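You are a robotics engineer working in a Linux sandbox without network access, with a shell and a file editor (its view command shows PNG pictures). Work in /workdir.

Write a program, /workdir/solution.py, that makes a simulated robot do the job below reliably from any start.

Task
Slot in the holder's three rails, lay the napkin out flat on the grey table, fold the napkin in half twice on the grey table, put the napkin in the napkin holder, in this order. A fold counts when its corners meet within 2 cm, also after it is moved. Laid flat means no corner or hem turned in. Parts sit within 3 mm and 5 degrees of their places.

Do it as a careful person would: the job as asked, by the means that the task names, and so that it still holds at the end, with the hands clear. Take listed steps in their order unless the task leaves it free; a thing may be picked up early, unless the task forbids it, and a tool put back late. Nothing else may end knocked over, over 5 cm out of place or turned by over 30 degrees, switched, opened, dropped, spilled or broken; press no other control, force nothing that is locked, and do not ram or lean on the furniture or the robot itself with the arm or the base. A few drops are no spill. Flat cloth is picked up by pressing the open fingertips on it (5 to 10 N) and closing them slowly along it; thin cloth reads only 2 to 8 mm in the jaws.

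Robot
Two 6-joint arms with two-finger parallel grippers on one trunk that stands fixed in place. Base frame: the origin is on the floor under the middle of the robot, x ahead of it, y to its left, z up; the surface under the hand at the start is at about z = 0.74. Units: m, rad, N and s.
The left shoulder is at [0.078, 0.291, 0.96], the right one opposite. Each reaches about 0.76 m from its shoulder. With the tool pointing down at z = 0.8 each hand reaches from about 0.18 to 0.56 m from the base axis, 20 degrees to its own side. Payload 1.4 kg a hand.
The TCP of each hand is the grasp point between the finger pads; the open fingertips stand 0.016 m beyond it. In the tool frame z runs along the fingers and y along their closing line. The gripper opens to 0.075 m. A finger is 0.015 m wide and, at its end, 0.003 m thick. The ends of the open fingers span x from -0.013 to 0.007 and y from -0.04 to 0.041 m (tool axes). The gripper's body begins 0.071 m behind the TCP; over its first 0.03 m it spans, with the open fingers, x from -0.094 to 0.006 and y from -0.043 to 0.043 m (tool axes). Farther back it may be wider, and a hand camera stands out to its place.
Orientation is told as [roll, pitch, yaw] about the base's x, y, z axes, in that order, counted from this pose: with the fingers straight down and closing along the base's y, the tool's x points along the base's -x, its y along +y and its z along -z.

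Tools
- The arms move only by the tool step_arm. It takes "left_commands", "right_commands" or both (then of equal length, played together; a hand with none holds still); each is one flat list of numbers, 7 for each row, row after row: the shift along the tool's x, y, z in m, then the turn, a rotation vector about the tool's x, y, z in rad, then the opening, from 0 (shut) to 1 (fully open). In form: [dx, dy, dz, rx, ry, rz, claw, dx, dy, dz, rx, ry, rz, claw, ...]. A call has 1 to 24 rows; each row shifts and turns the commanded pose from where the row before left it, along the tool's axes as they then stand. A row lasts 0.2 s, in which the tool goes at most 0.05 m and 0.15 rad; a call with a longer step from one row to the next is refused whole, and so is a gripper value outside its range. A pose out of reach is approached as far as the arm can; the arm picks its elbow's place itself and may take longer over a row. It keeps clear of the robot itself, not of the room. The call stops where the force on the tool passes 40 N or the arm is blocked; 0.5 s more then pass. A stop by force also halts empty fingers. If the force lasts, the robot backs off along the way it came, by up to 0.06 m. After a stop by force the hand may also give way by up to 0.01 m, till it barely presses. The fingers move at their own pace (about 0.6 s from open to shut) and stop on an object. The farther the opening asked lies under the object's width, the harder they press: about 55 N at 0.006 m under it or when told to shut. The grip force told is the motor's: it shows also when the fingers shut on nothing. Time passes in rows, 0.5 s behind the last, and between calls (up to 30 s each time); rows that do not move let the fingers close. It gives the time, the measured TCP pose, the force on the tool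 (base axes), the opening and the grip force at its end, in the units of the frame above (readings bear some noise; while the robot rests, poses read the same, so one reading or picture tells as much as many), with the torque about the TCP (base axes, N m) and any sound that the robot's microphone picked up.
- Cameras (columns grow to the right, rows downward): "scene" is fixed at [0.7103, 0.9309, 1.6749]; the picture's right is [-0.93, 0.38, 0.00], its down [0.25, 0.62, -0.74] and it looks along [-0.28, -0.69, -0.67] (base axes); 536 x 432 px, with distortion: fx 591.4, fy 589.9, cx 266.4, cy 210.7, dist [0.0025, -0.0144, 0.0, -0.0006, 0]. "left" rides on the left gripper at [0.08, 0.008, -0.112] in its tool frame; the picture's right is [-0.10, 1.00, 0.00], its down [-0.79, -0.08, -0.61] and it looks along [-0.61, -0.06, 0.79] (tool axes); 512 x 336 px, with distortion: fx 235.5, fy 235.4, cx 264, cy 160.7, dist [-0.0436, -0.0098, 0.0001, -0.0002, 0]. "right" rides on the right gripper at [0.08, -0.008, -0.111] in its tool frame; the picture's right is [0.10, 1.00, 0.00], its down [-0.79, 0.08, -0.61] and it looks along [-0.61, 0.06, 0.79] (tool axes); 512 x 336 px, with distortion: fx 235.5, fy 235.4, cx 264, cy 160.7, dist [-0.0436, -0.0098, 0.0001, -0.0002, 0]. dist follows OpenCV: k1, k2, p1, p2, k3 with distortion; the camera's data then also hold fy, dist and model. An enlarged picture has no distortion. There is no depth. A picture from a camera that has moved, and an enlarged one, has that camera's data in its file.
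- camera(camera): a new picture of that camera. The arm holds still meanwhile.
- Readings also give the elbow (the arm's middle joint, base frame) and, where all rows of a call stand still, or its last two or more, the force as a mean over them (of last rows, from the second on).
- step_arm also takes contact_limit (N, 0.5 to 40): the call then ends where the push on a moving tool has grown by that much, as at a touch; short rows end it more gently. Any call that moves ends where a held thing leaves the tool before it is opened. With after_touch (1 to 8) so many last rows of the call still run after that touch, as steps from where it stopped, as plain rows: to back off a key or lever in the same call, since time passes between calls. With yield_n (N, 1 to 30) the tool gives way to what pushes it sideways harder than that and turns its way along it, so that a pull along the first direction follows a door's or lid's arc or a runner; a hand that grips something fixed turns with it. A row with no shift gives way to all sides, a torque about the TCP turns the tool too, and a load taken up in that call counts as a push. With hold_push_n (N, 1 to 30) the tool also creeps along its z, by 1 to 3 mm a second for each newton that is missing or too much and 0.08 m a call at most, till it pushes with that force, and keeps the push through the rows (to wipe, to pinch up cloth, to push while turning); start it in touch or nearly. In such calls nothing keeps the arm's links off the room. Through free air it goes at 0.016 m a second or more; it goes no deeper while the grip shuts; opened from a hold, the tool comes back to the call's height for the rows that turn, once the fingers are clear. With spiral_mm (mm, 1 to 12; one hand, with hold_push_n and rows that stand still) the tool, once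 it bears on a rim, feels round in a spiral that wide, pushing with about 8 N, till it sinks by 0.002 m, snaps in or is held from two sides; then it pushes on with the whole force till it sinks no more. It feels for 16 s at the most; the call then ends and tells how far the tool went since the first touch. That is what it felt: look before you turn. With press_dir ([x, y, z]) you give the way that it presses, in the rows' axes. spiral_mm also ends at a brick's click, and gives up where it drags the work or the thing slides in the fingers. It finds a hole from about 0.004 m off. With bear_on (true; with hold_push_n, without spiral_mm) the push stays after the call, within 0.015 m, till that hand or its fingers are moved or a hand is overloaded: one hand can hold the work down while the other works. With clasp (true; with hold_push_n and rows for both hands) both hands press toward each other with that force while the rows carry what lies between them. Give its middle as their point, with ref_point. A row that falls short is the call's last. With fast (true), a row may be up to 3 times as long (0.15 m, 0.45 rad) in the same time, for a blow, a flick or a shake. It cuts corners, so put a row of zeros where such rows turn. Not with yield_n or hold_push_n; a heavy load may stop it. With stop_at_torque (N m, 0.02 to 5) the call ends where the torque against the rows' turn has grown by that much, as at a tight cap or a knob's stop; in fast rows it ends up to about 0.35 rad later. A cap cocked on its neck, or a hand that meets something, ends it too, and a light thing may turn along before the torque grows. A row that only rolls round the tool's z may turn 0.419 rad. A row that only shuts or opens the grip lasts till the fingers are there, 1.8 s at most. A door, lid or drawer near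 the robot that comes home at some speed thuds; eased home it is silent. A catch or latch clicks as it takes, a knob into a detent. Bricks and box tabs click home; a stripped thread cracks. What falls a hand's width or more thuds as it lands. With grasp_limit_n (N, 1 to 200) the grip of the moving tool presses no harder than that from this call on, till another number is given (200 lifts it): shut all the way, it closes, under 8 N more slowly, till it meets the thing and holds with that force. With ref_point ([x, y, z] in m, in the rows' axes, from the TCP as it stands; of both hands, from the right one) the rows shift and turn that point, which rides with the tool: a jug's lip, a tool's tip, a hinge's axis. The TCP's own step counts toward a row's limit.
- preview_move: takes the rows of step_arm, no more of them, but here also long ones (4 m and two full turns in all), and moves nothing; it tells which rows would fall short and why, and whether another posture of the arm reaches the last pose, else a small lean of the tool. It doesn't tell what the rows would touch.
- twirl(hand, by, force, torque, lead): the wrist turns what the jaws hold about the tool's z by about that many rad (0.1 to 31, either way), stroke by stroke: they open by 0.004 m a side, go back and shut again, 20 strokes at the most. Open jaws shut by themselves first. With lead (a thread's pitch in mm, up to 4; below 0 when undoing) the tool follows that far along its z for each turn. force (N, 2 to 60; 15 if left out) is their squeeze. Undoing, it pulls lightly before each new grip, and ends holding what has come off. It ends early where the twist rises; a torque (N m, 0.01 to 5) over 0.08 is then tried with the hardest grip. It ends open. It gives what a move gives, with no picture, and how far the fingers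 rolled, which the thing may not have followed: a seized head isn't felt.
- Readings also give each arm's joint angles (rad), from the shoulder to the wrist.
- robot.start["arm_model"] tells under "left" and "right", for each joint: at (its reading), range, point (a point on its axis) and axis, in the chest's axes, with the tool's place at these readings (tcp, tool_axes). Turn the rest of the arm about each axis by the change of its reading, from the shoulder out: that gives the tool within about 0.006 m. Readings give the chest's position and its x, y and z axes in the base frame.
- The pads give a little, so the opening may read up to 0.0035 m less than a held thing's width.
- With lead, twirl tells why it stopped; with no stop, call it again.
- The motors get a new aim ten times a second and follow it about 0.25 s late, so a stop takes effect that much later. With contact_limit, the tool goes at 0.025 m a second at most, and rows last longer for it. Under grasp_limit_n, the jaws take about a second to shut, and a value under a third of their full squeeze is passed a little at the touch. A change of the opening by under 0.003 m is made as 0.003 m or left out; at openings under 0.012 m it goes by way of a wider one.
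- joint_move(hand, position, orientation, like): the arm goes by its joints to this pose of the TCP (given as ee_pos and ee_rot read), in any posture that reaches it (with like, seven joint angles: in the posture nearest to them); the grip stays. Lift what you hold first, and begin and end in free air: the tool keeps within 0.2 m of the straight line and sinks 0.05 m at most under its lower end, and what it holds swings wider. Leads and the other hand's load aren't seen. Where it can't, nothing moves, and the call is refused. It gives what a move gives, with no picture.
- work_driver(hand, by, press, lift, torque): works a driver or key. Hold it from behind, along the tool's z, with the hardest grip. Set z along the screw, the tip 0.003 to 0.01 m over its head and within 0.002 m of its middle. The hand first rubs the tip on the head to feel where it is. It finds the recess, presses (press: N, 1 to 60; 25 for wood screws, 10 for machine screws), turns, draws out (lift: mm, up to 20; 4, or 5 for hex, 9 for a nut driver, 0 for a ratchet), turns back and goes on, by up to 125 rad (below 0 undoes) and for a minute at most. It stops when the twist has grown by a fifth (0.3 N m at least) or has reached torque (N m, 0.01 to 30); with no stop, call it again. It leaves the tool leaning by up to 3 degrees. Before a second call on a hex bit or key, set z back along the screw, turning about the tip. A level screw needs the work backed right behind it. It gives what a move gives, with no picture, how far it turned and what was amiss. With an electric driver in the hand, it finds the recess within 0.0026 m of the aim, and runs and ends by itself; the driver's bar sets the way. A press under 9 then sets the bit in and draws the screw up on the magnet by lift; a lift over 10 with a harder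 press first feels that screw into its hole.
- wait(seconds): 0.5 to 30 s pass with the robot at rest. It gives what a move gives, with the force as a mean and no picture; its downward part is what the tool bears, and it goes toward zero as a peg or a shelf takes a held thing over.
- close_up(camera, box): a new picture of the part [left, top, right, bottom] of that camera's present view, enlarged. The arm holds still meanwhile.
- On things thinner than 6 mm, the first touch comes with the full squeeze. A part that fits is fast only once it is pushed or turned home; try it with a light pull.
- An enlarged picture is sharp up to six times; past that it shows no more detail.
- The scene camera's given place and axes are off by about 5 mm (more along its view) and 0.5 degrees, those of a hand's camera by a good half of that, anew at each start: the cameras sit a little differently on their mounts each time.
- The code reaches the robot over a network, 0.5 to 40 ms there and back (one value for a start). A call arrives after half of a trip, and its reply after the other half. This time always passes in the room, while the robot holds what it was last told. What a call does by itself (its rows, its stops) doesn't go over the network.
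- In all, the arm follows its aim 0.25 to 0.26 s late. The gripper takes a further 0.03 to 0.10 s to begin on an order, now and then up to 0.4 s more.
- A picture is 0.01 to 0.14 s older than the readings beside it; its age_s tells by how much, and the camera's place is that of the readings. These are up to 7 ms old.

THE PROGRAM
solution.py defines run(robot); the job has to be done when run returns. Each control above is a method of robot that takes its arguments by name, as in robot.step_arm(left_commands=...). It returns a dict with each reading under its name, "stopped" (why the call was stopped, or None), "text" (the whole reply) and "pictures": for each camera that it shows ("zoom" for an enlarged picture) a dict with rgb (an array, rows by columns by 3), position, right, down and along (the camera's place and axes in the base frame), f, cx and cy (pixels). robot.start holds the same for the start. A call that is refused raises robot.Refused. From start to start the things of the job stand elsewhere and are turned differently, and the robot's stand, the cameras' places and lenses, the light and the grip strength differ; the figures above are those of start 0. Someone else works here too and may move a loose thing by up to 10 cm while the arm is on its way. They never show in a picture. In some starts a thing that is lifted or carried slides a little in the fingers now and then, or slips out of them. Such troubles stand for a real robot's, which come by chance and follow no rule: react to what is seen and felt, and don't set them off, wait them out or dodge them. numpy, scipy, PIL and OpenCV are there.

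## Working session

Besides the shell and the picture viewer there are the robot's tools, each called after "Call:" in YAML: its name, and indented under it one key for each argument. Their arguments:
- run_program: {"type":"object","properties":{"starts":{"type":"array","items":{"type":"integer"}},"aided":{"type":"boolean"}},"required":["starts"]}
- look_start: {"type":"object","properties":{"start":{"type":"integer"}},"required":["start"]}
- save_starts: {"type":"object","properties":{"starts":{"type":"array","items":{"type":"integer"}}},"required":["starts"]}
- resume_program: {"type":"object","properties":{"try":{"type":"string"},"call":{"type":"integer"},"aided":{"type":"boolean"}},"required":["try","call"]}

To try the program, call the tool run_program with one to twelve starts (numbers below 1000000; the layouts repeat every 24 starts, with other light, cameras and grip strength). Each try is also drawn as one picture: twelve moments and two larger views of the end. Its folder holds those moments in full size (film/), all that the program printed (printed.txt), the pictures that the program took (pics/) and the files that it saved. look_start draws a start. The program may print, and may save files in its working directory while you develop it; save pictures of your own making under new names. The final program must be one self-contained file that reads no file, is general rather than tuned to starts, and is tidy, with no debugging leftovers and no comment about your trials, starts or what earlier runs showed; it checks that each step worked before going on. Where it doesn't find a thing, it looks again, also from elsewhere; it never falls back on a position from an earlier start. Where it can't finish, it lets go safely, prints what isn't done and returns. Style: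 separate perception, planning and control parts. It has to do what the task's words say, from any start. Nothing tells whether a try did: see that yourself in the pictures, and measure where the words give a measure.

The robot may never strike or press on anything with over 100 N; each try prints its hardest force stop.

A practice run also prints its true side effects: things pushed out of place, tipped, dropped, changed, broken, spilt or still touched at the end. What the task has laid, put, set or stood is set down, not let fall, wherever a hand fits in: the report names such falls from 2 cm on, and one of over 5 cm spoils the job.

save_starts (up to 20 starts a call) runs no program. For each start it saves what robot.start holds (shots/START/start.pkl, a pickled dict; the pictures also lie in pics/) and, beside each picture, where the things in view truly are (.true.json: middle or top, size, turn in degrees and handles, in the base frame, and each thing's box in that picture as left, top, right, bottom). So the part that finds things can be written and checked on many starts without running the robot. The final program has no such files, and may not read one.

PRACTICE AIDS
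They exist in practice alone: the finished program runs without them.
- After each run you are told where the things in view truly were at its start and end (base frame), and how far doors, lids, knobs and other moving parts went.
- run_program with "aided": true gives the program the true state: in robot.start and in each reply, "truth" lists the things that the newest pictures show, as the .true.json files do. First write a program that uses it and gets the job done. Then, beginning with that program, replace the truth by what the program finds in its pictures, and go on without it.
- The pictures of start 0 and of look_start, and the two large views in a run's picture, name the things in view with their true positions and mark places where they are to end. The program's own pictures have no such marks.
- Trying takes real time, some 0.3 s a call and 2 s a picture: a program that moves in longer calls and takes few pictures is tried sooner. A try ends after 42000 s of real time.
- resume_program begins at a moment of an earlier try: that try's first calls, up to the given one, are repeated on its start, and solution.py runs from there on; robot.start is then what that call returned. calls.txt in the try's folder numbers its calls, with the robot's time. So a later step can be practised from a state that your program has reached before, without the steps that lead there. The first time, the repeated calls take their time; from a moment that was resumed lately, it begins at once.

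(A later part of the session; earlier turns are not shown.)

```bash
cd /workdir && cat parts/p00* parts/p05* parts/p10*
```

```text
"""Builds the napkin holder, spreads the napkin, folds it twice and puts it in the holder."""

import copy

import cv2
import numpy as np
from scipy import ndimage
from scipy.spatial.transform import Rotation

HANDS = ("left", "right")
TABLE_Z = 0.74
NEAREST_X = 0.21
STAND_FRONT, STAND_Z, STAND_HALF = 0.16, 0.82, 0.03

# The holder, measured from the middle of its underside.
BASE_HALF, BASE_TOP = 0.127, 0.008
MIRROR_HALF = 0.104
POST_AT, POST_HALF, POST_TOP = 0.115, 0.010, 0.038
CHEEK_TOP = 0.0275
PEARL_Z, PEARL_RADIUS = 0.0445, 0.007
PEARLS = np.array([[x, y, PEARL_Z] for x in (-POST_AT, POST_AT) for y in (-POST_AT, POST_AT)])

RAIL_LENGTH, RAIL_WIDTH, RAIL_HEIGHT = 0.208, 0.012, 0.024
RAIL_HALF = np.array([RAIL_LENGTH, RAIL_WIDTH, RAIL_HEIGHT]) / 2
LYING_HALF = RAIL_HALF[[0, 2, 1]]
DEBUG = {}  #DEV

JAW_TRAVEL = 0.075
FINGERTIP = np.array([-0.003, 0.0, 0.016])
FINGER_SHAPE = ((0.005, 0, 0.016), (0.005, 0.003, 0.016), (-0.010, 0, 0.016), (0.015, 0.016, -0.05),
                (0.017, 0.019, -0.069), (-0.05, 0, -0.069), (0.0, 0.019, -0.075))

NAPKIN_SIDE = 0.33
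import sys, os, time, pickle  #DEV
np.set_printoptions(precision=4, suppress=True, linewidth=190)  #DEV
DEV = dict(pics=[], t0=time.time(), file=None, truth=None, tag='')  #DEV
def log(*a):  #DEV
    if DEV['file'] is None: DEV['file'] = open('log.txt', 'a', buffering=1) if '/runs/' in os.getcwd() else sys.stdout  #DEV
    print(*a, file=DEV['file'])  #DEV
def record(rig, camera, picture, reply, view):  #DEV
    watch()  #DEV
    DEV['truth'] = reply.get('truth', DEV['truth']); n = len(DEV['pics']); DEV['pics'].append(n)  #DEV
    os.makedirs('rec', exist_ok=True)  #DEV
    pic = dict(picture); pic['rgb'] = cv2.imencode('.png', picture['rgb'][..., ::-1])[1]  #DEV
    pickle.dump(dict(pic=pic, cam=camera, tag=DEV['tag'], grey=rig.grey[camera], truth=reply.get('truth'), fingers=np.packbits(view.fingers), cal=(view.pose.p, view.pose.R), tools={h: (a.pose.p, a.pose.R) for h, a in rig.arms.items()}, qs={h: a.q for h, a in rig.arms.items()}, lead={h: a.lead for h, a in rig.arms.items()}, lag={h: a.aim_q - a.q for h, a in rig.arms.items()}, r={k: v for k, v in rig.reply.items() if k not in ('pictures', 'text', 'truth')}), open(f'rec/{n:03d}.pkl', 'wb'))  #DEV
    log(f'  pic {n} {camera} {DEV["tag"]}')  #DEV
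def trace(rig, chunks):  #DEV
    watch()  #DEV
    for l in rig.reply['text'].splitlines():  #DEV
        if not l.startswith(('left_', 'right_', 'time_s', 'chest', 'left joints allow', 'right joints allow', 'truth', 'stops so far')): log('    TEXT', l[:300])  #DEV
    for a, c in chunks.items(): log(f"    t={rig.reply['time_s']:.1f} real={time.time()-DEV['t0']:.0f} {a.name[0]} n={len(c)} tip={(a.tip*1000).round(1)} miss={(a.miss*1000).round(1)} rot={np.degrees(rotvec(a.goal.R@a.pose.R.T)).round(1)} lag={((a.aim_q-a.q)*1000).round(0)} F={rig.reply[a.name+'_wrist_force']} w={a.width} gf={a.squeeze} {rig.reply['stopped'] or ''}")  #DEV
def truth(name): return [t for t in DEV['truth'] if t['name'] == name]  #DEV
def start_number(): return int(os.getcwd().split('start')[-1].split('_')[0])  #DEV
DEV['limit'] = 1500  #DEV
def watch():  #DEV
    if '/runs/' in os.getcwd() and time.time() - DEV['t0'] > DEV['limit']: raise KeyboardInterrupt('watchdog')  #DEV
class Counted:  #DEV
    def __init__(s, robot, n=0): s.r = robot; s.start = robot.start; s.Refused = robot.Refused; DEV['calls'] = n  #DEV
    def __getattr__(s, k):  #DEV
        def f(**kw): DEV['calls'] += 1; return getattr(s.r, k)(**kw)  #DEV
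        return f  #DEV
def checkpoint(b, name, **extra):  #DEV
    c = b.calibration; d = dict(start=b.rig.robot.start, calls=DEV['calls'], state=c.state, spread=c.spread, reply={k: v for k, v in b.rig.reply.items() if k != 'pictures'}, slotted=[(p.p, p.R) for p in b.slotted], extra=extra, arms={h: {k: getattr(a, k) for k in ('aim_q', 'goal_q', 'lead', 'push', 'opening', 'motors')} for h, a in b.rig.arms.items()})  #DEV
    pickle.dump(d, open(f'ck_{name}.pkl', 'wb')); log('CHECKPOINT', name, 'call', DEV['calls'])  #DEV
def restore(cls, robot, file):  #DEV
    DEV['t0'] = time.time(); d = pickle.load(open(file, 'rb')); r = Counted(robot, d['calls']); r.start = d['start']; b = cls(r)  #DEV
    b.calibration = c = Calibration(b.arms, Pose()); c.state, c.spread = d['state'], d['spread']; b.rig.read(d['reply']); b.slotted = [Pose(*p) for p in d['slotted']]  #DEV
    for h, a in b.rig.arms.items():  #DEV
        a.__dict__.update(d['arms'][h]); a.calibrate(c.state[c.part[a]][:6], c.state[c.part[a]][6:])  #DEV
    return b, d['extra']  #DEV
def napkin_truth(tag=''):  #DEV
    for t in (truth('napkin') if DEV['truth'] else [])[:1]:  #DEV
        oc = np.array(t['own_corners']); log('NAPKIN', tag, 'open', t['lies_open'], 'top', t['top_z'], (oc * 1000).round().astype(int).tolist(), 'sides', (np.linalg.norm(oc - np.roll(oc, 1, 0), axis=1) * 1000).round())  #DEV
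def rail_truth(rail, holder):  #DEV
    if not DEV['truth']: return  #DEV
    H = [t for t in truth('napkin holder') if 'centre' in t]; R = truth('rhinestone rail')  #DEV
    if not H or not R: return log('    truth: none')  #DEV
    H = flat_pose(at_height(H[0]['centre'], TABLE_Z), np.radians(H[0]['yaw'] + 90)); mine = holder.inverse() @ rail  #DEV
    t = min(R, key=lambda t: norm(H.inverse() @ t['centre'] - mine.p))  #DEV
    log('    truth: rail', ((H.inverse() @ t['centre']) * 1000).round(), 'yaw', t['yaw'], 'tilt', t['tilt'], t['foot_top_z'], 'believed', (mine.p * 1000).round(1), round(np.degrees(mine.yaw), 1), 'holder', H.p[:2], round(np.degrees(H.yaw)))  #DEV
def rails_truth():  #DEV
    H = [t for t in truth('napkin holder') if 'centre' in t] if DEV['truth'] else []  #DEV
    if not H: return None  #DEV
    H = flat_pose(at_height(H[0]['centre'], TABLE_Z), np.radians(H[0]['yaw'] + 90))  #DEV
    return [((H.inverse() @ t['centre']) * 1000).round().astype(int).tolist() + [t['tilt']] for t in truth('rhinestone rail')]  #DEV


# =============================================================================
# Geometry
# =============================================================================

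UP = np.array([0.0, 0.0, 1.0])
FINGERS_DOWN = np.diag([-1.0, 1.0, -1.0])


def unit(v):
    v = np.asarray(v, float)
    return v / max(np.linalg.norm(v), 1e-12)


def norm(v):
    return float(np.linalg.norm(v))


def rot(vector):
    return cv2.Rodrigues(np.asarray(vector, float).reshape(3, 1))[0]


def rotvec(matrix):
    sine = np.array([matrix[2, 1] - matrix[1, 2], matrix[0, 2] - matrix[2, 0], matrix[1, 0] - matrix[0, 1]]) / 2
    angle = np.arctan2(norm(sine), (np.trace(matrix) - 1) / 2)
    return unit(sine) * angle if angle < 3 else Rotation.from_matrix(matrix).as_rotvec()


def heading(v):
    return float(np.arctan2(v[1], v[0]))


def direction(angle):
    return np.array([np.cos(angle), np.sin(angle), 0.0])


def wrap(angle, period=2 * np.pi):
    return (angle + period / 2) % period - period / 2


def at_height(point, z):
    return np.array([point[0], point[1], z], float)


class Pose:
    """A rigid frame: origin p and axes R (columns)."""

    def __init__(self, p=(0.0, 0.0, 0.0), R=None):
        self.p = np.array(p, float)
        self.R = np.eye(3) if R is None else np.array(R, float)

    def __matmul__(self, other):
        if isinstance(other, Pose):
            return Pose(self.R @ other.p + self.p, self.R @ other.R)
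        return np.asarray(other, float) @ self.R.T + self.p

    def inverse(self):
        return Pose(-self.R.T @ self.p, self.R.T)

    def shifted(self, shift):
        return Pose(self.p + shift, self.R)

    def turned(self, vector, pivot=None):
        pivot = self.p if pivot is None else pivot
        turn = rot(vector)
        return Pose(pivot + turn @ (self.p - pivot), turn @ self.R)

    def toward(self, other, part):
        return Pose(self.p + part * (other.p - self.p), self.R @ rot(part * rotvec(self.R.T @ other.R)))

    def error_to(self, other):
        """The shift and the turn, in base axes, that lead to another frame."""
        return np.r_[other.p - self.p, rotvec(other.R @ self.R.T)]

    def gap(self, other):
        """Distance and angle to another frame."""
        return norm(other.p - self.p), norm(rotvec(self.R.T @ other.R))

    @property
    def yaw(self):
        return heading(self.R[:, 0])


def flat_pose(point, yaw):
    return Pose(point, rot(yaw * UP))


def tool_axes(yaw, lean=(0.0, 0.0)):
    """Fingers down and turned by yaw, then leaning toward the level vector lean by its length."""
    return rot([lean[1], -lean[0], 0.0]) @ rot(yaw * UP) @ FINGERS_DOWN
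```

```bash
cd /workdir && cat parts/p20* parts/p30* parts/p32*
```

```text
# =============================================================================
# Perception: pictures and colours
# =============================================================================

class View:
    """A picture with its camera model. grey is the table's colour in that camera."""

    def __init__(self, picture, grey=None):
        self.rgb = picture["rgb"]
        axes = np.array([picture["right"], picture["down"], picture["along"]], float).T
        self.pose = Pose(picture["position"], Rotation.from_matrix(axes).as_matrix())
        self.focal = np.array([picture["f"], picture.get("fy", picture["f"])], float)
        self.centre = np.array([picture["cx"], picture["cy"]], float)
        self.dist = np.array(picture.get("dist", np.zeros(5)), float)
        self.size = np.array(self.rgb.shape[1::-1])
        logs = np.log(cv2.GaussianBlur(self.rgb.astype(np.float32), (0, 0), 0.6) + 8)
        red, blue = logs[..., 0] - logs[..., 1], logs[..., 2] - logs[..., 1]
        self.light = logs[..., 1]
        self.grey = self.table_colour(red, blue) if grey is None else grey
        self.red, self.blue = red - np.float32(self.grey[0]), blue - np.float32(self.grey[1])
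        self.light = self.light - np.float32(self.grey[2])
        self.fingers = np.zeros(self.light.shape, bool)

    def mark_fingers(self, tool, width):
        """Marks what the gripper that carries the camera hides."""
        parts = [[[0.018, y, z] for y in np.linspace(-0.052, 0.052, 5) for z in (-0.067, -0.1)]]
        parts += [[[x, side * (width / 2 + y), z] for x, y, z in FINGER_SHAPE] for side in (-1, 1)]
        parts = [parts[0], parts[1] + parts[2]] if width < 0.02 else parts
        mask = np.zeros(self.light.shape, np.uint8)
        for part in parts:
            cv2.fillConvexPoly(mask, cv2.convexHull(self.project(tool @ part).astype(np.int32)), 1)
        margin = 2 * int(0.022 * self.focal[0]) + 1
        self.fingers = cv2.dilate(mask, cv2.getStructuringElement(cv2.MORPH_ELLIPSE, (margin, margin))) > 0

    def mark_balls(self, balls):
        """Marks what balls, rows of x, y, z and radius, may hide."""
        mask = self.fingers.astype(np.uint8)
        for centre, radius in zip(balls[:, :3], balls[:, 3] + 0.018):
            depth = (centre - self.pose.p) @ self.pose.R[:, 2]
            if depth > 0.5 * norm(centre - self.pose.p):
                cv2.circle(mask, tuple(int(v) for v in self.project(centre)), int(self.focal[0] * radius / depth), 1, -1)
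        self.fingers = mask > 0

    def table_colour(self, red, blue):
        """The commonest colour where the table in front of the robot must lie."""
        x, y = np.meshgrid(np.linspace(0.28, 0.72, 45), np.linspace(-0.55, 0.55, 110))
        pixels = self.project(np.c_[x.ravel(), y.ravel(), np.full(x.size, TABLE_Z)])
        u, v = np.round(pixels[self.shows(pixels)]).astype(int).T
        colours = np.c_[red[v, u], blue[v, u], self.light[v, u]]
        colours = colours[(np.abs(colours[:, :2]).max(axis=1) < 0.25) & (colours[:, 2] > 4.45)
                          & (self.rgb[v, u].max(axis=1) < 245)]
        if len(colours) < 20:
            return np.array([0.0, 0.0, 5.0])
        trials = colours[::max(1, len(colours) // 150)]
        near = np.abs(trials[:, None, :2] - colours[None, :, :2]).max(axis=2) < 0.02
        return np.median(colours[near[near.sum(axis=1).argmax()]], axis=0)

    def placed(self, pose):
        """The same picture, taken to be seen from another camera pose."""
        other = copy.copy(self)
        other.pose = pose
        return other

    def project(self, points):
        local = (np.asarray(points, float) - self.pose.p) @ self.pose.R
        x, y = (local[..., i] / np.maximum(local[..., 2], 1e-4) for i in (0, 1))
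        k1, k2, p1, p2 = self.dist[:4]
        r2 = np.minimum(x * x + y * y, 2.2)
        scale = 1 + k1 * r2 + k2 * r2 * r2
        bent = np.stack([x * scale + 2 * p1 * x * y + p2 * (r2 + 2 * x * x),
                         y * scale + 2 * p2 * x * y + p1 * (r2 + 2 * y * y)], axis=-1)
        return np.clip(bent * self.focal + self.centre, -1e4, 1e4)

    def rays(self, pixels):
        bent = (np.asarray(pixels, float) - self.centre) / self.focal
        straight = bent
        for _ in range(6):
            r2 = (straight ** 2).sum(axis=-1, keepdims=True)
            straight = bent / (1 + self.dist[0] * r2 + self.dist[1] * r2 * r2)
        return np.concatenate([straight, np.ones_like(straight[..., :1])], axis=-1) @ self.pose.R.T

    def on_level(self, pixels, z):
        rays = self.rays(pixels)
        return self.pose.p + rays * ((z - self.pose.p[2]) / np.minimum(rays[..., 2:], -1e-3))

    def shows(self, pixels, margin=1):
        return ((pixels >= margin) & (pixels <= self.size - 1 - margin)).all(axis=-1)

    def sample(self, image, pixels):
        """Values of an image of this view at the pixels; 0 outside."""
        pixels = np.asarray(pixels, np.float32)
        grid = pixels if pixels.ndim == 3 else pixels.reshape(-1, 1, 2)
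        values = cv2.remap(image.astype(np.float32, copy=False), grid, None, cv2.INTER_LINEAR)
        return values.reshape(pixels.shape[:-1])

    @property
    def purple(self):
        return np.minimum(self.red, self.blue * 1.3)

    @property
    def gold(self):
        return np.maximum(-self.blue - 0.5 * np.maximum(self.red, 0), 0) * (self.red > -0.08)

    @property
    def brass(self):
        """High on a rail's top, whether that shows gold or glares white."""
        return self.gold + self.light

    @property
    def glitter(self):
        return cv2.GaussianBlur(np.abs(self.light - cv2.GaussianBlur(self.light, (0, 0), 1.6)), (0, 0), 1.2)

    @property
    def copper(self):
        return np.clip(self.red, -0.05, 0.3) * (self.blue < 0.1) * (self.blue > -0.4) * np.minimum(np.exp(self.light + 0.7), 1)


class Chart:
    """A level grid over the table: rows along x, columns along y."""

    def __init__(self, low, high, cell):
        self.low, self.cell = np.array(low[:2], float), cell
        self.shape = tuple(np.ceil((np.array(high[:2]) - self.low) / cell).astype(int) + 1)

    def points(self, z):
        return self.point(np.moveaxis(np.indices(self.shape), 0, -1), z)

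    def point(self, index, z):
        xy = self.low + self.cell * np.asarray(index, float)
        return np.concatenate([xy, np.full_like(xy[..., :1], z)], axis=-1)

    def index(self, points):
        return (np.asarray(points, float)[..., :2] - self.low) / self.cell

    def draw(self, view, image, z):
        return view.sample(image, view.project(self.points(z)))


def find_steps(view, image, points, along, toward, reach, least):
    """Looks across model edges for the image's rise in the direction toward.

    Gives the pixels found, the edges' normals in the picture, and which of them count."""
    pixels = view.project(points)
    tangent = view.project(points + 1e-3 * along) - pixels
    tangent /= np.maximum(np.linalg.norm(tangent, axis=1, keepdims=True), 1e-9)
    normal = tangent[:, ::-1] * [1, -1]
    normal *= np.where(((view.project(points + 1e-3 * toward) - pixels) * normal).sum(axis=1) < 0, -1, 1)[:, None]
    offsets = np.arange(-reach - 3, reach + 3.01, 0.5)
    lines = pixels[:, None] + offsets[None, :, None] * normal[:, None]
    profile = sum(view.sample(image, lines + side * tangent[:, None]) for side in (-1.5, 0, 1.5)) / 3
    rise = ndimage.gaussian_filter1d(profile, 2.0, axis=1, order=1)[:, 5:-5] * 6
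    best = (rise * (1 - 0.3 * (offsets[5:-5] / (reach + 1)) ** 2))[:, 1:-1].argmax(axis=1) + 1
    before, peak, after = (rise[np.arange(len(best)), best + i] for i in (-1, 0, 1))
    fine = np.clip(0.5 * (before - after) / np.minimum(before - 2 * peak + after, -1e-6), -1, 1)
    found = pixels + (offsets[5:-5][best] + 0.5 * fine)[:, None] * normal
    return found, normal, view.shows(found, 4) & view.shows(pixels, 4) & (peak > least)


def fit_edges(view, frame, points, found, normal, guess, slack, pivot, scale):
    """Moves a frame so that its points fall on the edges found.

    slack tells how far it may well be from the guess (shift, then turn about the pivot).
    Gives the frame, the errors in pixels and the fit's covariance for errors of one pixel."""
    def pose_of(v):
        return guess.turned(v[3:], pivot).shifted(v[:3])

    def misfit(v):
        return ((view.project(pose_of(v) @ points) - found) * normal).sum(axis=1)

    turn = rotvec(frame.R @ guess.R.T)
    v = np.r_[frame.p - guess.turned(turn, pivot).p, turn]
    for _ in range(6):
        errors = misfit(v)
        slopes = np.array([(misfit(v + 1e-5 * axis) - errors) / 1e-5 for axis in np.eye(6)]).T
        weights = 1 / (1 + (errors / scale) ** 2) ** 2 / max(scale, 1.0) ** 2
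        normal_matrix = slopes.T @ (weights[:, None] * slopes) + np.diag(1 / np.square(slack))
        v = v - np.linalg.solve(normal_matrix, slopes.T @ (weights * errors) + v / np.square(slack))
    return pose_of(v), misfit(v), np.linalg.inv(normal_matrix)


# =============================================================================
# Perception: the napkin
# =============================================================================

TABLE_CHART = Chart((0.1, -0.75), (0.9, 0.5), 0.002)


class Corner:
    """A tip of the napkin's outline. flaw is small where it looks like one of its own corners, lying flat."""

    def __init__(self, point, inward, hems, flaw):
        self.point, self.inward, self.hems, self.flaw = point, inward, hems, flaw


class Sight:
    """What one picture shows of purple cloth, drawn on the table's plan."""

    def __init__(self, view, z=TABLE_Z + 0.001):
        self.view, self.z = view, z
        points = TABLE_CHART.points(z)
        pixels = view.project(points)
        ahead = (points - view.pose.p) @ view.pose.R[:, 2] > 0.6 * np.linalg.norm(points - view.pose.p, axis=-1)
        self.known = ahead & view.shows(pixels, 2) & (view.sample(view.fingers, pixels) == 0)
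        self.distance = np.where(self.known, np.linalg.norm(points - view.pose.p, axis=-1), np.inf)
        self.purple = view.sample(view.purple, pixels) * self.known
        self.light = view.sample(view.light, pixels)
        strong = self.purple[self.purple > 0.18]
        self.level = 0.5 * np.median(strong) if strong.size else 0.18
        cloth = cv2.morphologyEx((self.purple > self.level).astype(np.uint8), cv2.MORPH_OPEN, np.ones((2, 2), np.uint8))
        self.cloth = ndimage.binary_fill_holes(cloth)

    def outline(self, region):
        """Points 1.5 mm apart round the cloth that lies in the region, and which of them are truly seen."""
        labels = ndimage.label(self.cloth)[0]
        counts = np.bincount(labels[region & self.cloth], minlength=1)
        if counts.max() < 100:
            return np.zeros((0, 3)), np.zeros(0, bool)
        piece = labels == counts.argmax()
        near = ndimage.binary_dilation(piece, iterations=2)
        shade = np.where(ndimage.binary_erosion(piece), 2 * self.level, self.purple * near).astype(np.float32)
        fine = cv2.resize(shade, None, fx=3, fy=3, interpolation=cv2.INTER_LINEAR) > self.level
        ring = max(cv2.findContours(fine.astype(np.uint8), cv2.RETR_EXTERNAL, cv2.CHAIN_APPROX_NONE)[0], key=len)
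        ring = ndimage.gaussian_filter1d((ring[:, 0, ::-1] - 1) / 3, 2, axis=0, mode="wrap")
        if cv2.contourArea(ring.astype(np.float32), True) < 0:
            ring = ring[::-1]
        run = np.r_[0, np.cumsum(np.linalg.norm(np.diff(ring, axis=0), axis=1))] * TABLE_CHART.cell
        ring = np.stack([np.interp(np.arange(0, run[-1], 0.0015), run, ring[:, i]) for i in (0, 1)], axis=1)
        seen = ndimage.binary_erosion(self.known, iterations=2)[tuple(np.round(ring).astype(int).T)]
        return TABLE_CHART.point(ring, self.z), seen

    def corners(self, region):
        points, seen = self.outline(region)
        if len(points) < 60:
            return []
        back, on = np.roll(points, 13, axis=0) - points, np.roll(points, -13, axis=0) - points
        angles = np.arctan2(np.cross(on, back)[:, 2], (on * back).sum(axis=1)) % (2 * np.pi)
        tips = (angles == ndimage.minimum_filter1d(angles, 17, mode="wrap")) & (angles < np.radians(152))
        return [self.corner_at(points, i) for i in np.flatnonzero(tips)
                if seen.take(np.arange(i - 12, i + 13), mode="wrap").all()]

    def corner_at(self, points, index):
        """Fits the two hems that meet at this point of the outline."""
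        hems, wobble = [], 0.0
        for sign in (1, -1):
            hem = points.take(index + sign * np.arange(3, 19), axis=0, mode="wrap")
            _, spread, axes = np.linalg.svd(hem - hem.mean(axis=0))
            hems.append((hem.mean(axis=0), axes[0] * np.sign(axes[0] @ (hem[-1] - hem[0]))))
            wobble += spread[1] / 4
        (first, one), (second, two) = hems
        angle, inward = np.arccos(np.clip(one @ two, -1, 1)), unit(one + two)
        meet = first + one * np.linalg.lstsq(np.c_[one, -two], second - first, rcond=None)[0][0]
        blunt = norm(meet - points[index])
        point = meet if blunt < 0.005 else points[index]
        wedge = np.array([point + a * one + b * two for a in np.linspace(0.005, 0.03, 7) for b in np.linspace(0.005, 0.03, 7)])
        shading = ndimage.map_coordinates(self.light, TABLE_CHART.index(wedge).T, order=1).std()
        flaws = np.array([(angle - np.pi / 2) / 0.2, wobble / 0.001, blunt / 0.003, shading / 0.06])
        corner = Corner(point, inward, (one, two), norm(flaws))
        corner.flaws = flaws  #DEV
        return corner


class Napkin:
    """The napkin as several pictures show it together. found is False if none does."""

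    def __init__(self, sights, keep_out=None):
        self.sights = sights
        nearest = np.argmin([sight.distance for sight in sights], axis=0)
        known = np.any([sight.known for sight in sights], axis=0)
        cloth = np.take_along_axis(np.array([sight.cloth for sight in sights]), nearest[None], axis=0)[0]
        labels = ndimage.label(cloth if keep_out is None else cloth & ~keep_out)[0]
        counts = np.bincount(labels[labels > 0], minlength=1)
        self.found = counts.max() * TABLE_CHART.cell ** 2 > 0.004
        if not self.found:
            return
        self.mask = ndimage.binary_fill_holes(labels == counts.argmax())
        self.points = TABLE_CHART.point(np.argwhere(self.mask), TABLE_Z)
        self.centre, self.area = self.points.mean(axis=0), len(self.points) * TABLE_CHART.cell ** 2
        self.unseen = TABLE_CHART.point(np.argwhere(ndimage.binary_dilation(self.mask, iterations=6) & ~known & ~self.mask),
                                        TABLE_Z)
        self.corners = []
        for corner in sorted((c for sight in sights for c in sight.corners(self.mask)), key=lambda c: c.flaw):
            if all(norm(corner.point - other.point) > 0.025 for other in self.corners):
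                self.corners.append(corner)


class Sheet:
    """The napkin lying as a rectangle: frame is its middle, half its half sizes."""

    RIM = np.array([point for s in np.linspace(-1, 1, 12, endpoint=False) for point in ((s, -1), (1, s), (-s, 1), (-1, -s))])

    def __init__(self, frame, half):
        self.frame, self.half = frame, np.array(half, float)

    @classmethod
    def around(cls, napkin, half):
        """The rectangle of these half sizes, the longer one first, that covers the napkin best."""
        box = cv2.boxPoints(cv2.minAreaRect(napkin.points[:, :2].astype(np.float32)))
        longer = max(box[1] - box[0], box[2] - box[1], key=norm)
        period = np.pi / 2 if half[0] == half[1] else np.pi
        return cls(flat_pose(at_height(box.mean(axis=0), TABLE_Z), wrap(heading(longer), period)), half)

    def at(self, u, v):
        """The point at these parts of the half sizes."""
        return self.frame @ [u * self.half[0], v * self.half[1], 0.0]

    def outline_in(self, sight):
        local = self.frame.inverse() @ TABLE_CHART.points(TABLE_Z)
        points, seen = sight.outline((np.abs(local[..., :2]) < self.half + 0.02).all(axis=-1))
        return points[seen]

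    def fitted(self, points, give=0.004):
        """The rectangle that fits outline points best. Its half sizes may give by about so much."""
        sheet = self
        for scale in (0.02, 0.01, 0.005, 0.003, 0.003):
            local = (sheet.frame.inverse() @ points)[:, :2]
            axis = (np.abs(local) - sheet.half).argmax(axis=1)
            normal = np.eye(2)[axis] * np.sign(local)
            errors = (local * normal).sum(axis=1) - sheet.half[axis]
            slopes = np.c_[normal, local[:, 0] * normal[:, 1] - local[:, 1] * normal[:, 0], np.abs(normal)]
            weights = 1 / (1 + (errors / scale) ** 2) / 0.01 ** 2
            firm = 1 / np.square([0.03, 0.03, 0.3, give, give])
            step = np.linalg.solve(slopes.T @ (weights[:, None] * slopes) + np.diag(firm),
                                   slopes.T @ (weights * errors) + firm * np.r_[0, 0, 0, self.half - sheet.half])
            sheet = Sheet(sheet.frame @ flat_pose([step[0], step[1], 0.0], step[2]), sheet.half + step[3:])
        return sheet

    def faults(self, sight, points):
        """How far the cloth's outline strays from each point of the rim; nan where the picture doesn't show."""
        rim = np.array([self.at(u, v) for u, v in self.RIM])
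        shown = ndimage.map_coordinates(ndimage.binary_erosion(sight.known, iterations=6), TABLE_CHART.index(rim).T, order=0)
        if len(points) == 0:
            return np.full(len(rim), np.nan)
        gaps = np.linalg.norm(rim[:, None, :2] - points[None, :, :2], axis=-1).min(axis=1)
        return np.where(shown, gaps, np.nan)


def measure_sheet(napkin, half):
    """The napkin as a rectangle of about these half sizes, and its rim's faults (nan where unseen)."""
    guess, sheets, faults = Sheet.around(napkin, half), [], []
    for sight in napkin.sights:
        points = guess.outline_in(sight)
        if len(points) > 150:
            sheets.append(guess.fitted(points))
            faults.append(sheets[-1].faults(sight, points))
    if not sheets:
        return guess, np.full(len(Sheet.RIM), np.nan)
    turn = np.mean([wrap(sheet.frame.yaw - guess.frame.yaw) for sheet in sheets])
    frame = flat_pose(np.mean([sheet.frame.p for sheet in sheets], axis=0), guess.frame.yaw + turn)
    return Sheet(frame, np.mean([sheet.half for sheet in sheets], axis=0)), np.fmin.reduce(faults)
```

```bash
cd /workdir && cat parts/p40* parts/p42* parts/p44*
```

```text
# =============================================================================
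# Planning: what the arms can reach
# =============================================================================

class Chain:
    """One arm's kinematics, from the robot's arm model. Works on the six joints that move."""

    MOVING = [0, 1, 3, 4, 5, 6]
    MARGIN = np.array([0.05, 0.06, 0.05, 0.05, 0.05, 0.08])
    LEAST_BEND = 0.25
    HAND = np.array([[-0.044, 0, -0.125, 0.036], [0.085, 0, -0.122, 0.018], [0.03, 0, -0.122, 0.018],
                     [-0.003, 0, -0.005, 0.022], [-0.012, 0, -0.045, 0.032]]
                    + [[x, y, -0.085, 0.024] for x in (-0.074, -0.016) for y in (-0.026, 0.026)])

    def __init__(self, model, chest):
        self.zero = np.array(model["at"])[self.MOVING]
        self.points = chest @ np.array(model["point"])[self.MOVING]
        self.axes = np.array([unit(a) for a in np.array(model["axis"])[self.MOVING]]) @ chest.R.T
        self.tool = chest @ Pose(model["tcp"], Rotation.from_matrix(np.array(model["tool_axes"]).T).as_matrix())
        self.low, self.high = (np.array(model["range"])[self.MOVING].T + [self.MARGIN, -self.MARGIN])
        upper, fore = unit(self.points[2] - self.points[1]), unit(self.points[3] - self.points[2])
        self.low[2] = self.zero[2] - np.arccos(upper @ fore) + self.LEAST_BEND
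        self.base = self.points[0]

    def frames(self, q):
        """The tool's pose, and each joint's axis and a point on it."""
        R, p, axes, points = np.eye(3), np.zeros(3), [], []
        for axis, point, angle in zip(self.axes, self.points, q - self.zero):
            axes.append(R @ axis)
            points.append(R @ point + p)
            R = R @ rot(axis * angle)
            p = points[-1] - R @ point
        return Pose(p, R) @ self.tool, np.array(axes), np.array(points)

    def forward(self, q):
        return self.frames(q)[0]

    def jacobian(self, q, point=(0.0, 0.0, 0.0)):
        """The tool's pose, and how the joints shift this point of it and turn it."""
        tool, axes, points = self.frames(q)
        return tool, np.vstack([np.cross(axes, tool @ point - points).T, axes.T])

    def body(self, q):
        """Balls that cover the arm, from the shoulder to the fingers and the camera: rows of x, y, z and radius."""
        tool, axes, joints = self.frames(q)
        links = np.vstack([np.linspace(joints[1], joints[2], 6), np.linspace(joints[2], joints[3], 7)[1:],
                           joints[4] + 0.015 * axes[4], joints[5]])
        return np.vstack([np.c_[links, np.full(len(links), 0.038)], np.c_[tool @ self.HAND[:, :3], self.HAND[:, 3]]])

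    def off_box(self, q, frame, half):
        """How far the hand keeps from a box, given by the pose of its middle and its half sizes."""
        balls = self.body(q)[9:]
        return float((np.linalg.norm(np.maximum(np.abs(frame.inverse() @ balls[:, :3]) - half, 0), axis=1) - balls[:, 3]).min())

    def off_stand(self, q):
        """How far the hand keeps from the robot's own stand: its shelf and its mast."""
        return min(self.off_box(q, Pose([0.0, 0.0, STAND_Z]), (STAND_FRONT, 1.0, STAND_HALF)),
                   self.off_box(q, Pose(), (0.035, 0.035, 2.0)))

    def offset_by(self, offsets):
        """This chain for joints that truly stand so much beyond their readings."""
        other = copy.copy(self)
        other.zero = self.zero - offsets
        return other

    def solve(self, pose, q=None):
        """The joint angles for a pose, and whether they reach it. If not, the fingertips' place comes before the axes."""
        watch()  #DEV
        tip = pose @ FINGERTIP
        if q is None:
            side, out = self.axes[0, 2], heading(pose @ [-0.044, 0, -0.166] - self.base)
            roll = wrap(heading(pose.R[:, 1]) - np.pi / 2 - out)
            q = np.array([side * out, 0.5, 1.6, 0.8, np.pi / 2, -side * roll])
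        q = np.clip(q, self.low, self.high)
        aim = pose.R
        for count in range(34):
            tool, slopes = self.jacobian(q, FINGERTIP)
            aim = tool.R if count == 28 else aim
            error = np.r_[tip - tool @ FINGERTIP, rotvec(aim @ tool.R.T)]
            if norm(error) < 1e-4:
                break
            weights = np.r_[[1.0] * 3, [0.1 if count < 4 else 0.03] * 3]
            slopes, pull, free = slopes * weights[:, None], error * weights, np.ones(6, bool)
            for _ in range(3):
                step = np.linalg.solve((slopes * free).T @ (slopes * free) + 5e-5 * np.eye(6), (slopes * free).T @ pull)
                stuck = (q <= self.low) & (step < 0) | (q >= self.high) & (step > 0)
                if not stuck.any():
                    break
                free &= ~stuck
            room = np.where(step > 0, self.high - q, q - self.low) + 1e-4
            step *= min(1.0, (np.minimum(room + (room < 2e-4), 0.4) / np.maximum(np.abs(step), 1e-9)).min())
            q = np.clip(q + step * (0.5 if 10 < count < 28 else 1.0), self.low, self.high)
        return q, norm(error[:3]) < 1e-3 and norm(rotvec(pose.R @ tool.R.T)) < 4e-3

    def nearest(self, pose):
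        """The reachable pose that is nearest to this one."""
        return self.forward(self.solve(pose)[0])

    def reaches(self, pose):
        return self.solve(pose)[1]


def tip_pose(tip, axes):
    """The tool's pose that has its fingertips at this point."""
    return Pose(np.asarray(tip, float) - axes @ FINGERTIP, axes)


def outward(arm, point):
    return direction(heading(np.asarray(point) - arm.chain.base))


def carry_pose(tip, yaw, lean=0.0):
    """The fingers leaning by so much about their closing line, away from the camera's side."""
    return tip_pose(tip, tool_axes(yaw, lean * direction(yaw)))


def arms_apart(joints):
    """The gap between two arms at these joint angles."""
    one, two = (arm.chain.body(q) for arm, q in joints.items())
    return float((np.linalg.norm(one[:, None, :3] - two[None, :, :3], axis=-1) - one[:, None, 3] - two[None, :, 3]).min())


def clearance(poses):
    return arms_apart({arm: arm.chain.solve(pose)[0] for arm, pose in poses.items()})


def route_clearance(joints, stages):
    """The least gap between the arms, or one and the stand, on swings through stages of joint angles."""
    gaps = []
    for stage in stages:
        for part in np.linspace(0.1, 1, 10):
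            now = {arm: q + part * (stage.get(arm, q) - q) for arm, q in joints.items()}
            gaps += [arms_apart(now)] + [arm.chain.off_stand(now[arm]) + 0.013 for arm in stage]
        joints = {**joints, **stage}
    return min(gaps)


def off_holder(arm, q, holder):
    return arm.chain.off_box(q, holder, (BASE_HALF, BASE_HALF, PEARL_Z + PEARL_RADIUS))


def pinch_pose(arm, point, yaw, swerve, holder, lean=0.0):
    """A reachable pose with both fingertips level at this point, turned from yaw by swerve at most, and its cost.

    It leans by lean or more, if it can."""
    turns = np.arange(-int(swerve / 0.13), int(swerve / 0.13) + 1) * 0.13
    out = outward(arm, point)
    for cost, turn, lean in sorted((abs(turn) + 0.8 * abs(part - lean), turn, part) for turn in turns
                                   for part in np.arange(-6, 7) * 0.1):
        pose = carry_pose(point, yaw + turn, lean)
        wrist = pose @ [-0.044, 0.0, -0.185] - arm.chain.base
        if norm(wrist[:2]) < 0.545 and abs(wrap(yaw + turn - heading(wrist))) < 2.0:
            q, reached = arm.chain.solve(pose.shifted(0.008 * out))
            if reached and arm.chain.off_stand(q) > 0.022 and off_holder(arm, q, holder) > -0.008:
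                return pose, cost
    return None, np.inf


def view_pose(arm, target, yaw, height, slant=0.31):
    """A reachable pose from which the arm's camera, about so high, sees the target clear of the fingers."""
    sight = unit([-0.3, 0.0, 0.95])
    for back in np.arange(0.0, 0.4, 0.03):
        for lift in (height, height - 0.03, height - 0.06):
            eye = target + lift * (UP - slant * direction(yaw)) - back * outward(arm, target)
            eye[0] = max(eye[0], NEAREST_X)
            axes = tool_axes(yaw)
            turn = np.cross(axes @ sight, unit(target - eye))
            axes = rot(unit(turn) * np.arcsin(norm(turn))) @ axes
            pose = Pose(eye - axes @ arm.mount.p, axes)
            q, reached = arm.chain.solve(pose)
            if reached and pose.p[0] > NEAREST_X and pose.p[2] > TABLE_Z + 0.1 and arm.chain.off_stand(q) > 0.02:
                return pose
    return None


def rest_pose(arm):
    return carry_pose([0.29, 0.42 * arm.side, 0.94], 0.0)


def tool_yaw(pose):
    """The yaw that tool_axes takes for this pose, lean aside."""
    lean = np.cross(-UP, pose.R[:, 2])
    upright = rot(-unit(lean) * np.arccos(np.clip(-pose.R[2, 2], -1, 1))) @ pose.R
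    return heading(-upright[:, 0])


# =============================================================================
# Planning: where to take the napkin
# =============================================================================

class Grip:
    """A pinch of cloth next to a tip of its outline. It raises a pleat along the hem that runs toward `toward`."""

    def __init__(self, arm, corner, toward, opening=0.05):
        self.arm, self.corner, self.toward, self.opening = arm, corner, toward, opening
        self.pose, self.cost, self.lean = None, np.inf, 0.0

    @property
    def point(self):
        return self.pose @ FINGERTIP

    @property
    def at_corner(self):
        return self.corner.flaw < 2.6

    @property
    def hem(self):
        return max(self.corner.hems, key=lambda hem: hem @ self.toward) if self.at_corner else self.toward

    def place(self, cloth, holder, margin=0.006):
        """Finds the pinch nearest to the tip that has both fingers on the cloth. Tells whether there is one."""
        tip = self.corner.point
        pose, cost = pinch_pose(self.arm, tip + 0.03 * self.corner.inward, heading(self.hem), 1.6, holder, self.lean)
        if pose is None:
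            return False
        along = unit(np.cross(pose.R[:, 1], UP))
        pads = np.array([side * self.opening / 2 * pose.R[:, 1] + s * along for side in (-1, 1) for s in (-0.006, 0.006)])
        shifts = Chart((-0.06, -0.06), (0.06, 0.06), 0.002).points(0.0).reshape(-1, 3)
        depth = ndimage.distance_transform_edt(cloth) * TABLE_CHART.cell
        index = TABLE_CHART.index((tip + shifts)[:, None] + pads)
        fits = ndimage.map_coordinates(depth, np.moveaxis(index, -1, 0), order=1).min(axis=1) > margin
        fits &= np.abs(holder.inverse() @ ((tip + shifts)[:, None] + pads))[..., :2].max(axis=-1).min(axis=1) > BASE_HALF + 0.012
        if not fits.any():
            return False
        shift = shifts[fits][np.linalg.norm(shifts[fits], axis=1).argmin()]
        self.pose, self.cost = tip_pose(at_height(tip + shift, TABLE_Z), pose.R), cost
        return True


def backed_off(pose, back=0.09):
    return pose.shifted(-back * pose.R[:, 2])


def grip_choices(napkin):
    """The corner-like tips, and the outermost points all round."""
    choices = [corner for corner in napkin.corners if corner.flaw < 3.5]
    for angle in np.arange(0, 2 * np.pi, np.pi / 8):
        tip = napkin.points[(napkin.points @ direction(angle)).argmax()]
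        if all(norm(tip - other.point) > 0.03 for other in choices):
            inward = unit(napkin.points[np.linalg.norm(napkin.points - tip, axis=1) < 0.04].mean(axis=0) - tip)
            choices.append(Corner(tip, inward, (rot(0.7 * UP) @ inward, rot(-0.7 * UP) @ inward), 4.5))
    return choices


def pair_cost(one, two, shun):
    """Small for two tips that may well be the corners of one hem, with one on the left."""
    line, span = unit(two.point - one.point), norm(two.point - one.point)
    cost = 6 * max(0.0, NAPKIN_SIDE - span) + 60 * max(0.0, span - NAPKIN_SIDE - 0.03) + 0.6 * (1 + line[1])
    for corner, toward in ((one, line), (two, -line)):
        cost += np.clip(corner.flaw, 1.4, 4.5) + sum(weight for tip, weight in shun if norm(corner.point - tip) < 0.04)
        cost += 4 * (1 - max(hem @ toward for hem in corner.hems))
    return cost - 1.5 * min(np.cross(line, one.inward)[2] * np.cross(line, two.inward)[2], 0.4)


def choose_grips(napkin, left, right, holder, shun=()):
    """A grip for each hand, as likely as can be on two corners of one hem. None if there is no pair.

    shun lists tips, each with what it costs to take it."""
    choices = grip_choices(napkin)
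    pairs = [(pair_cost(one, two, shun), one, two) for one in choices for two in choices
             if norm(two.point - one.point) > 0.15 and unit(two.point - one.point)[1] < -0.1]
    best, beyond = (np.inf, None), set()
    for cost, one, two in sorted(pairs, key=lambda pair: pair[0])[:40]:
        if cost > best[0]:
            break
        grips = [Grip(left, one, unit(two.point - one.point)), Grip(right, two, unit(one.point - two.point))]
        for lean in (0.0, 0.3, 0.6):
            for grip in grips:
                grip.lean = lean
                if (grip.arm, grip.corner) in beyond or not grip.place(napkin.mask, holder):
                    beyond.add((grip.arm, grip.corner))
            if any((grip.arm, grip.corner) in beyond for grip in grips):
                break
            if min(clearance({grip.arm: backed_off(grip.pose, back) for grip in grips}) for back in (0.0, 0.09)) > 0.03:
                best = min(best, (cost + sum(max(0.0, grip.cost - 0.4) for grip in grips), grips), key=lambda pair: pair[0])
                break
    return best[1]


def choose_tow(napkin, arms, holder, shun=()):
    """A grip for one hand, on the likeliest corner that it reaches. None if there is none."""
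    def cost(corner):
        return corner.flaw + sum(weight for tip, weight in shun if norm(corner.point - tip) < 0.04)

    for corner in sorted(grip_choices(napkin), key=cost):
        for arm in sorted(arms, key=lambda arm: norm((corner.point - arm.chain.base)[:2])):
            grip = Grip(arm, corner, outward(arm, corner.point))
            if grip.place(napkin.mask, holder):
                return grip
    return None
```

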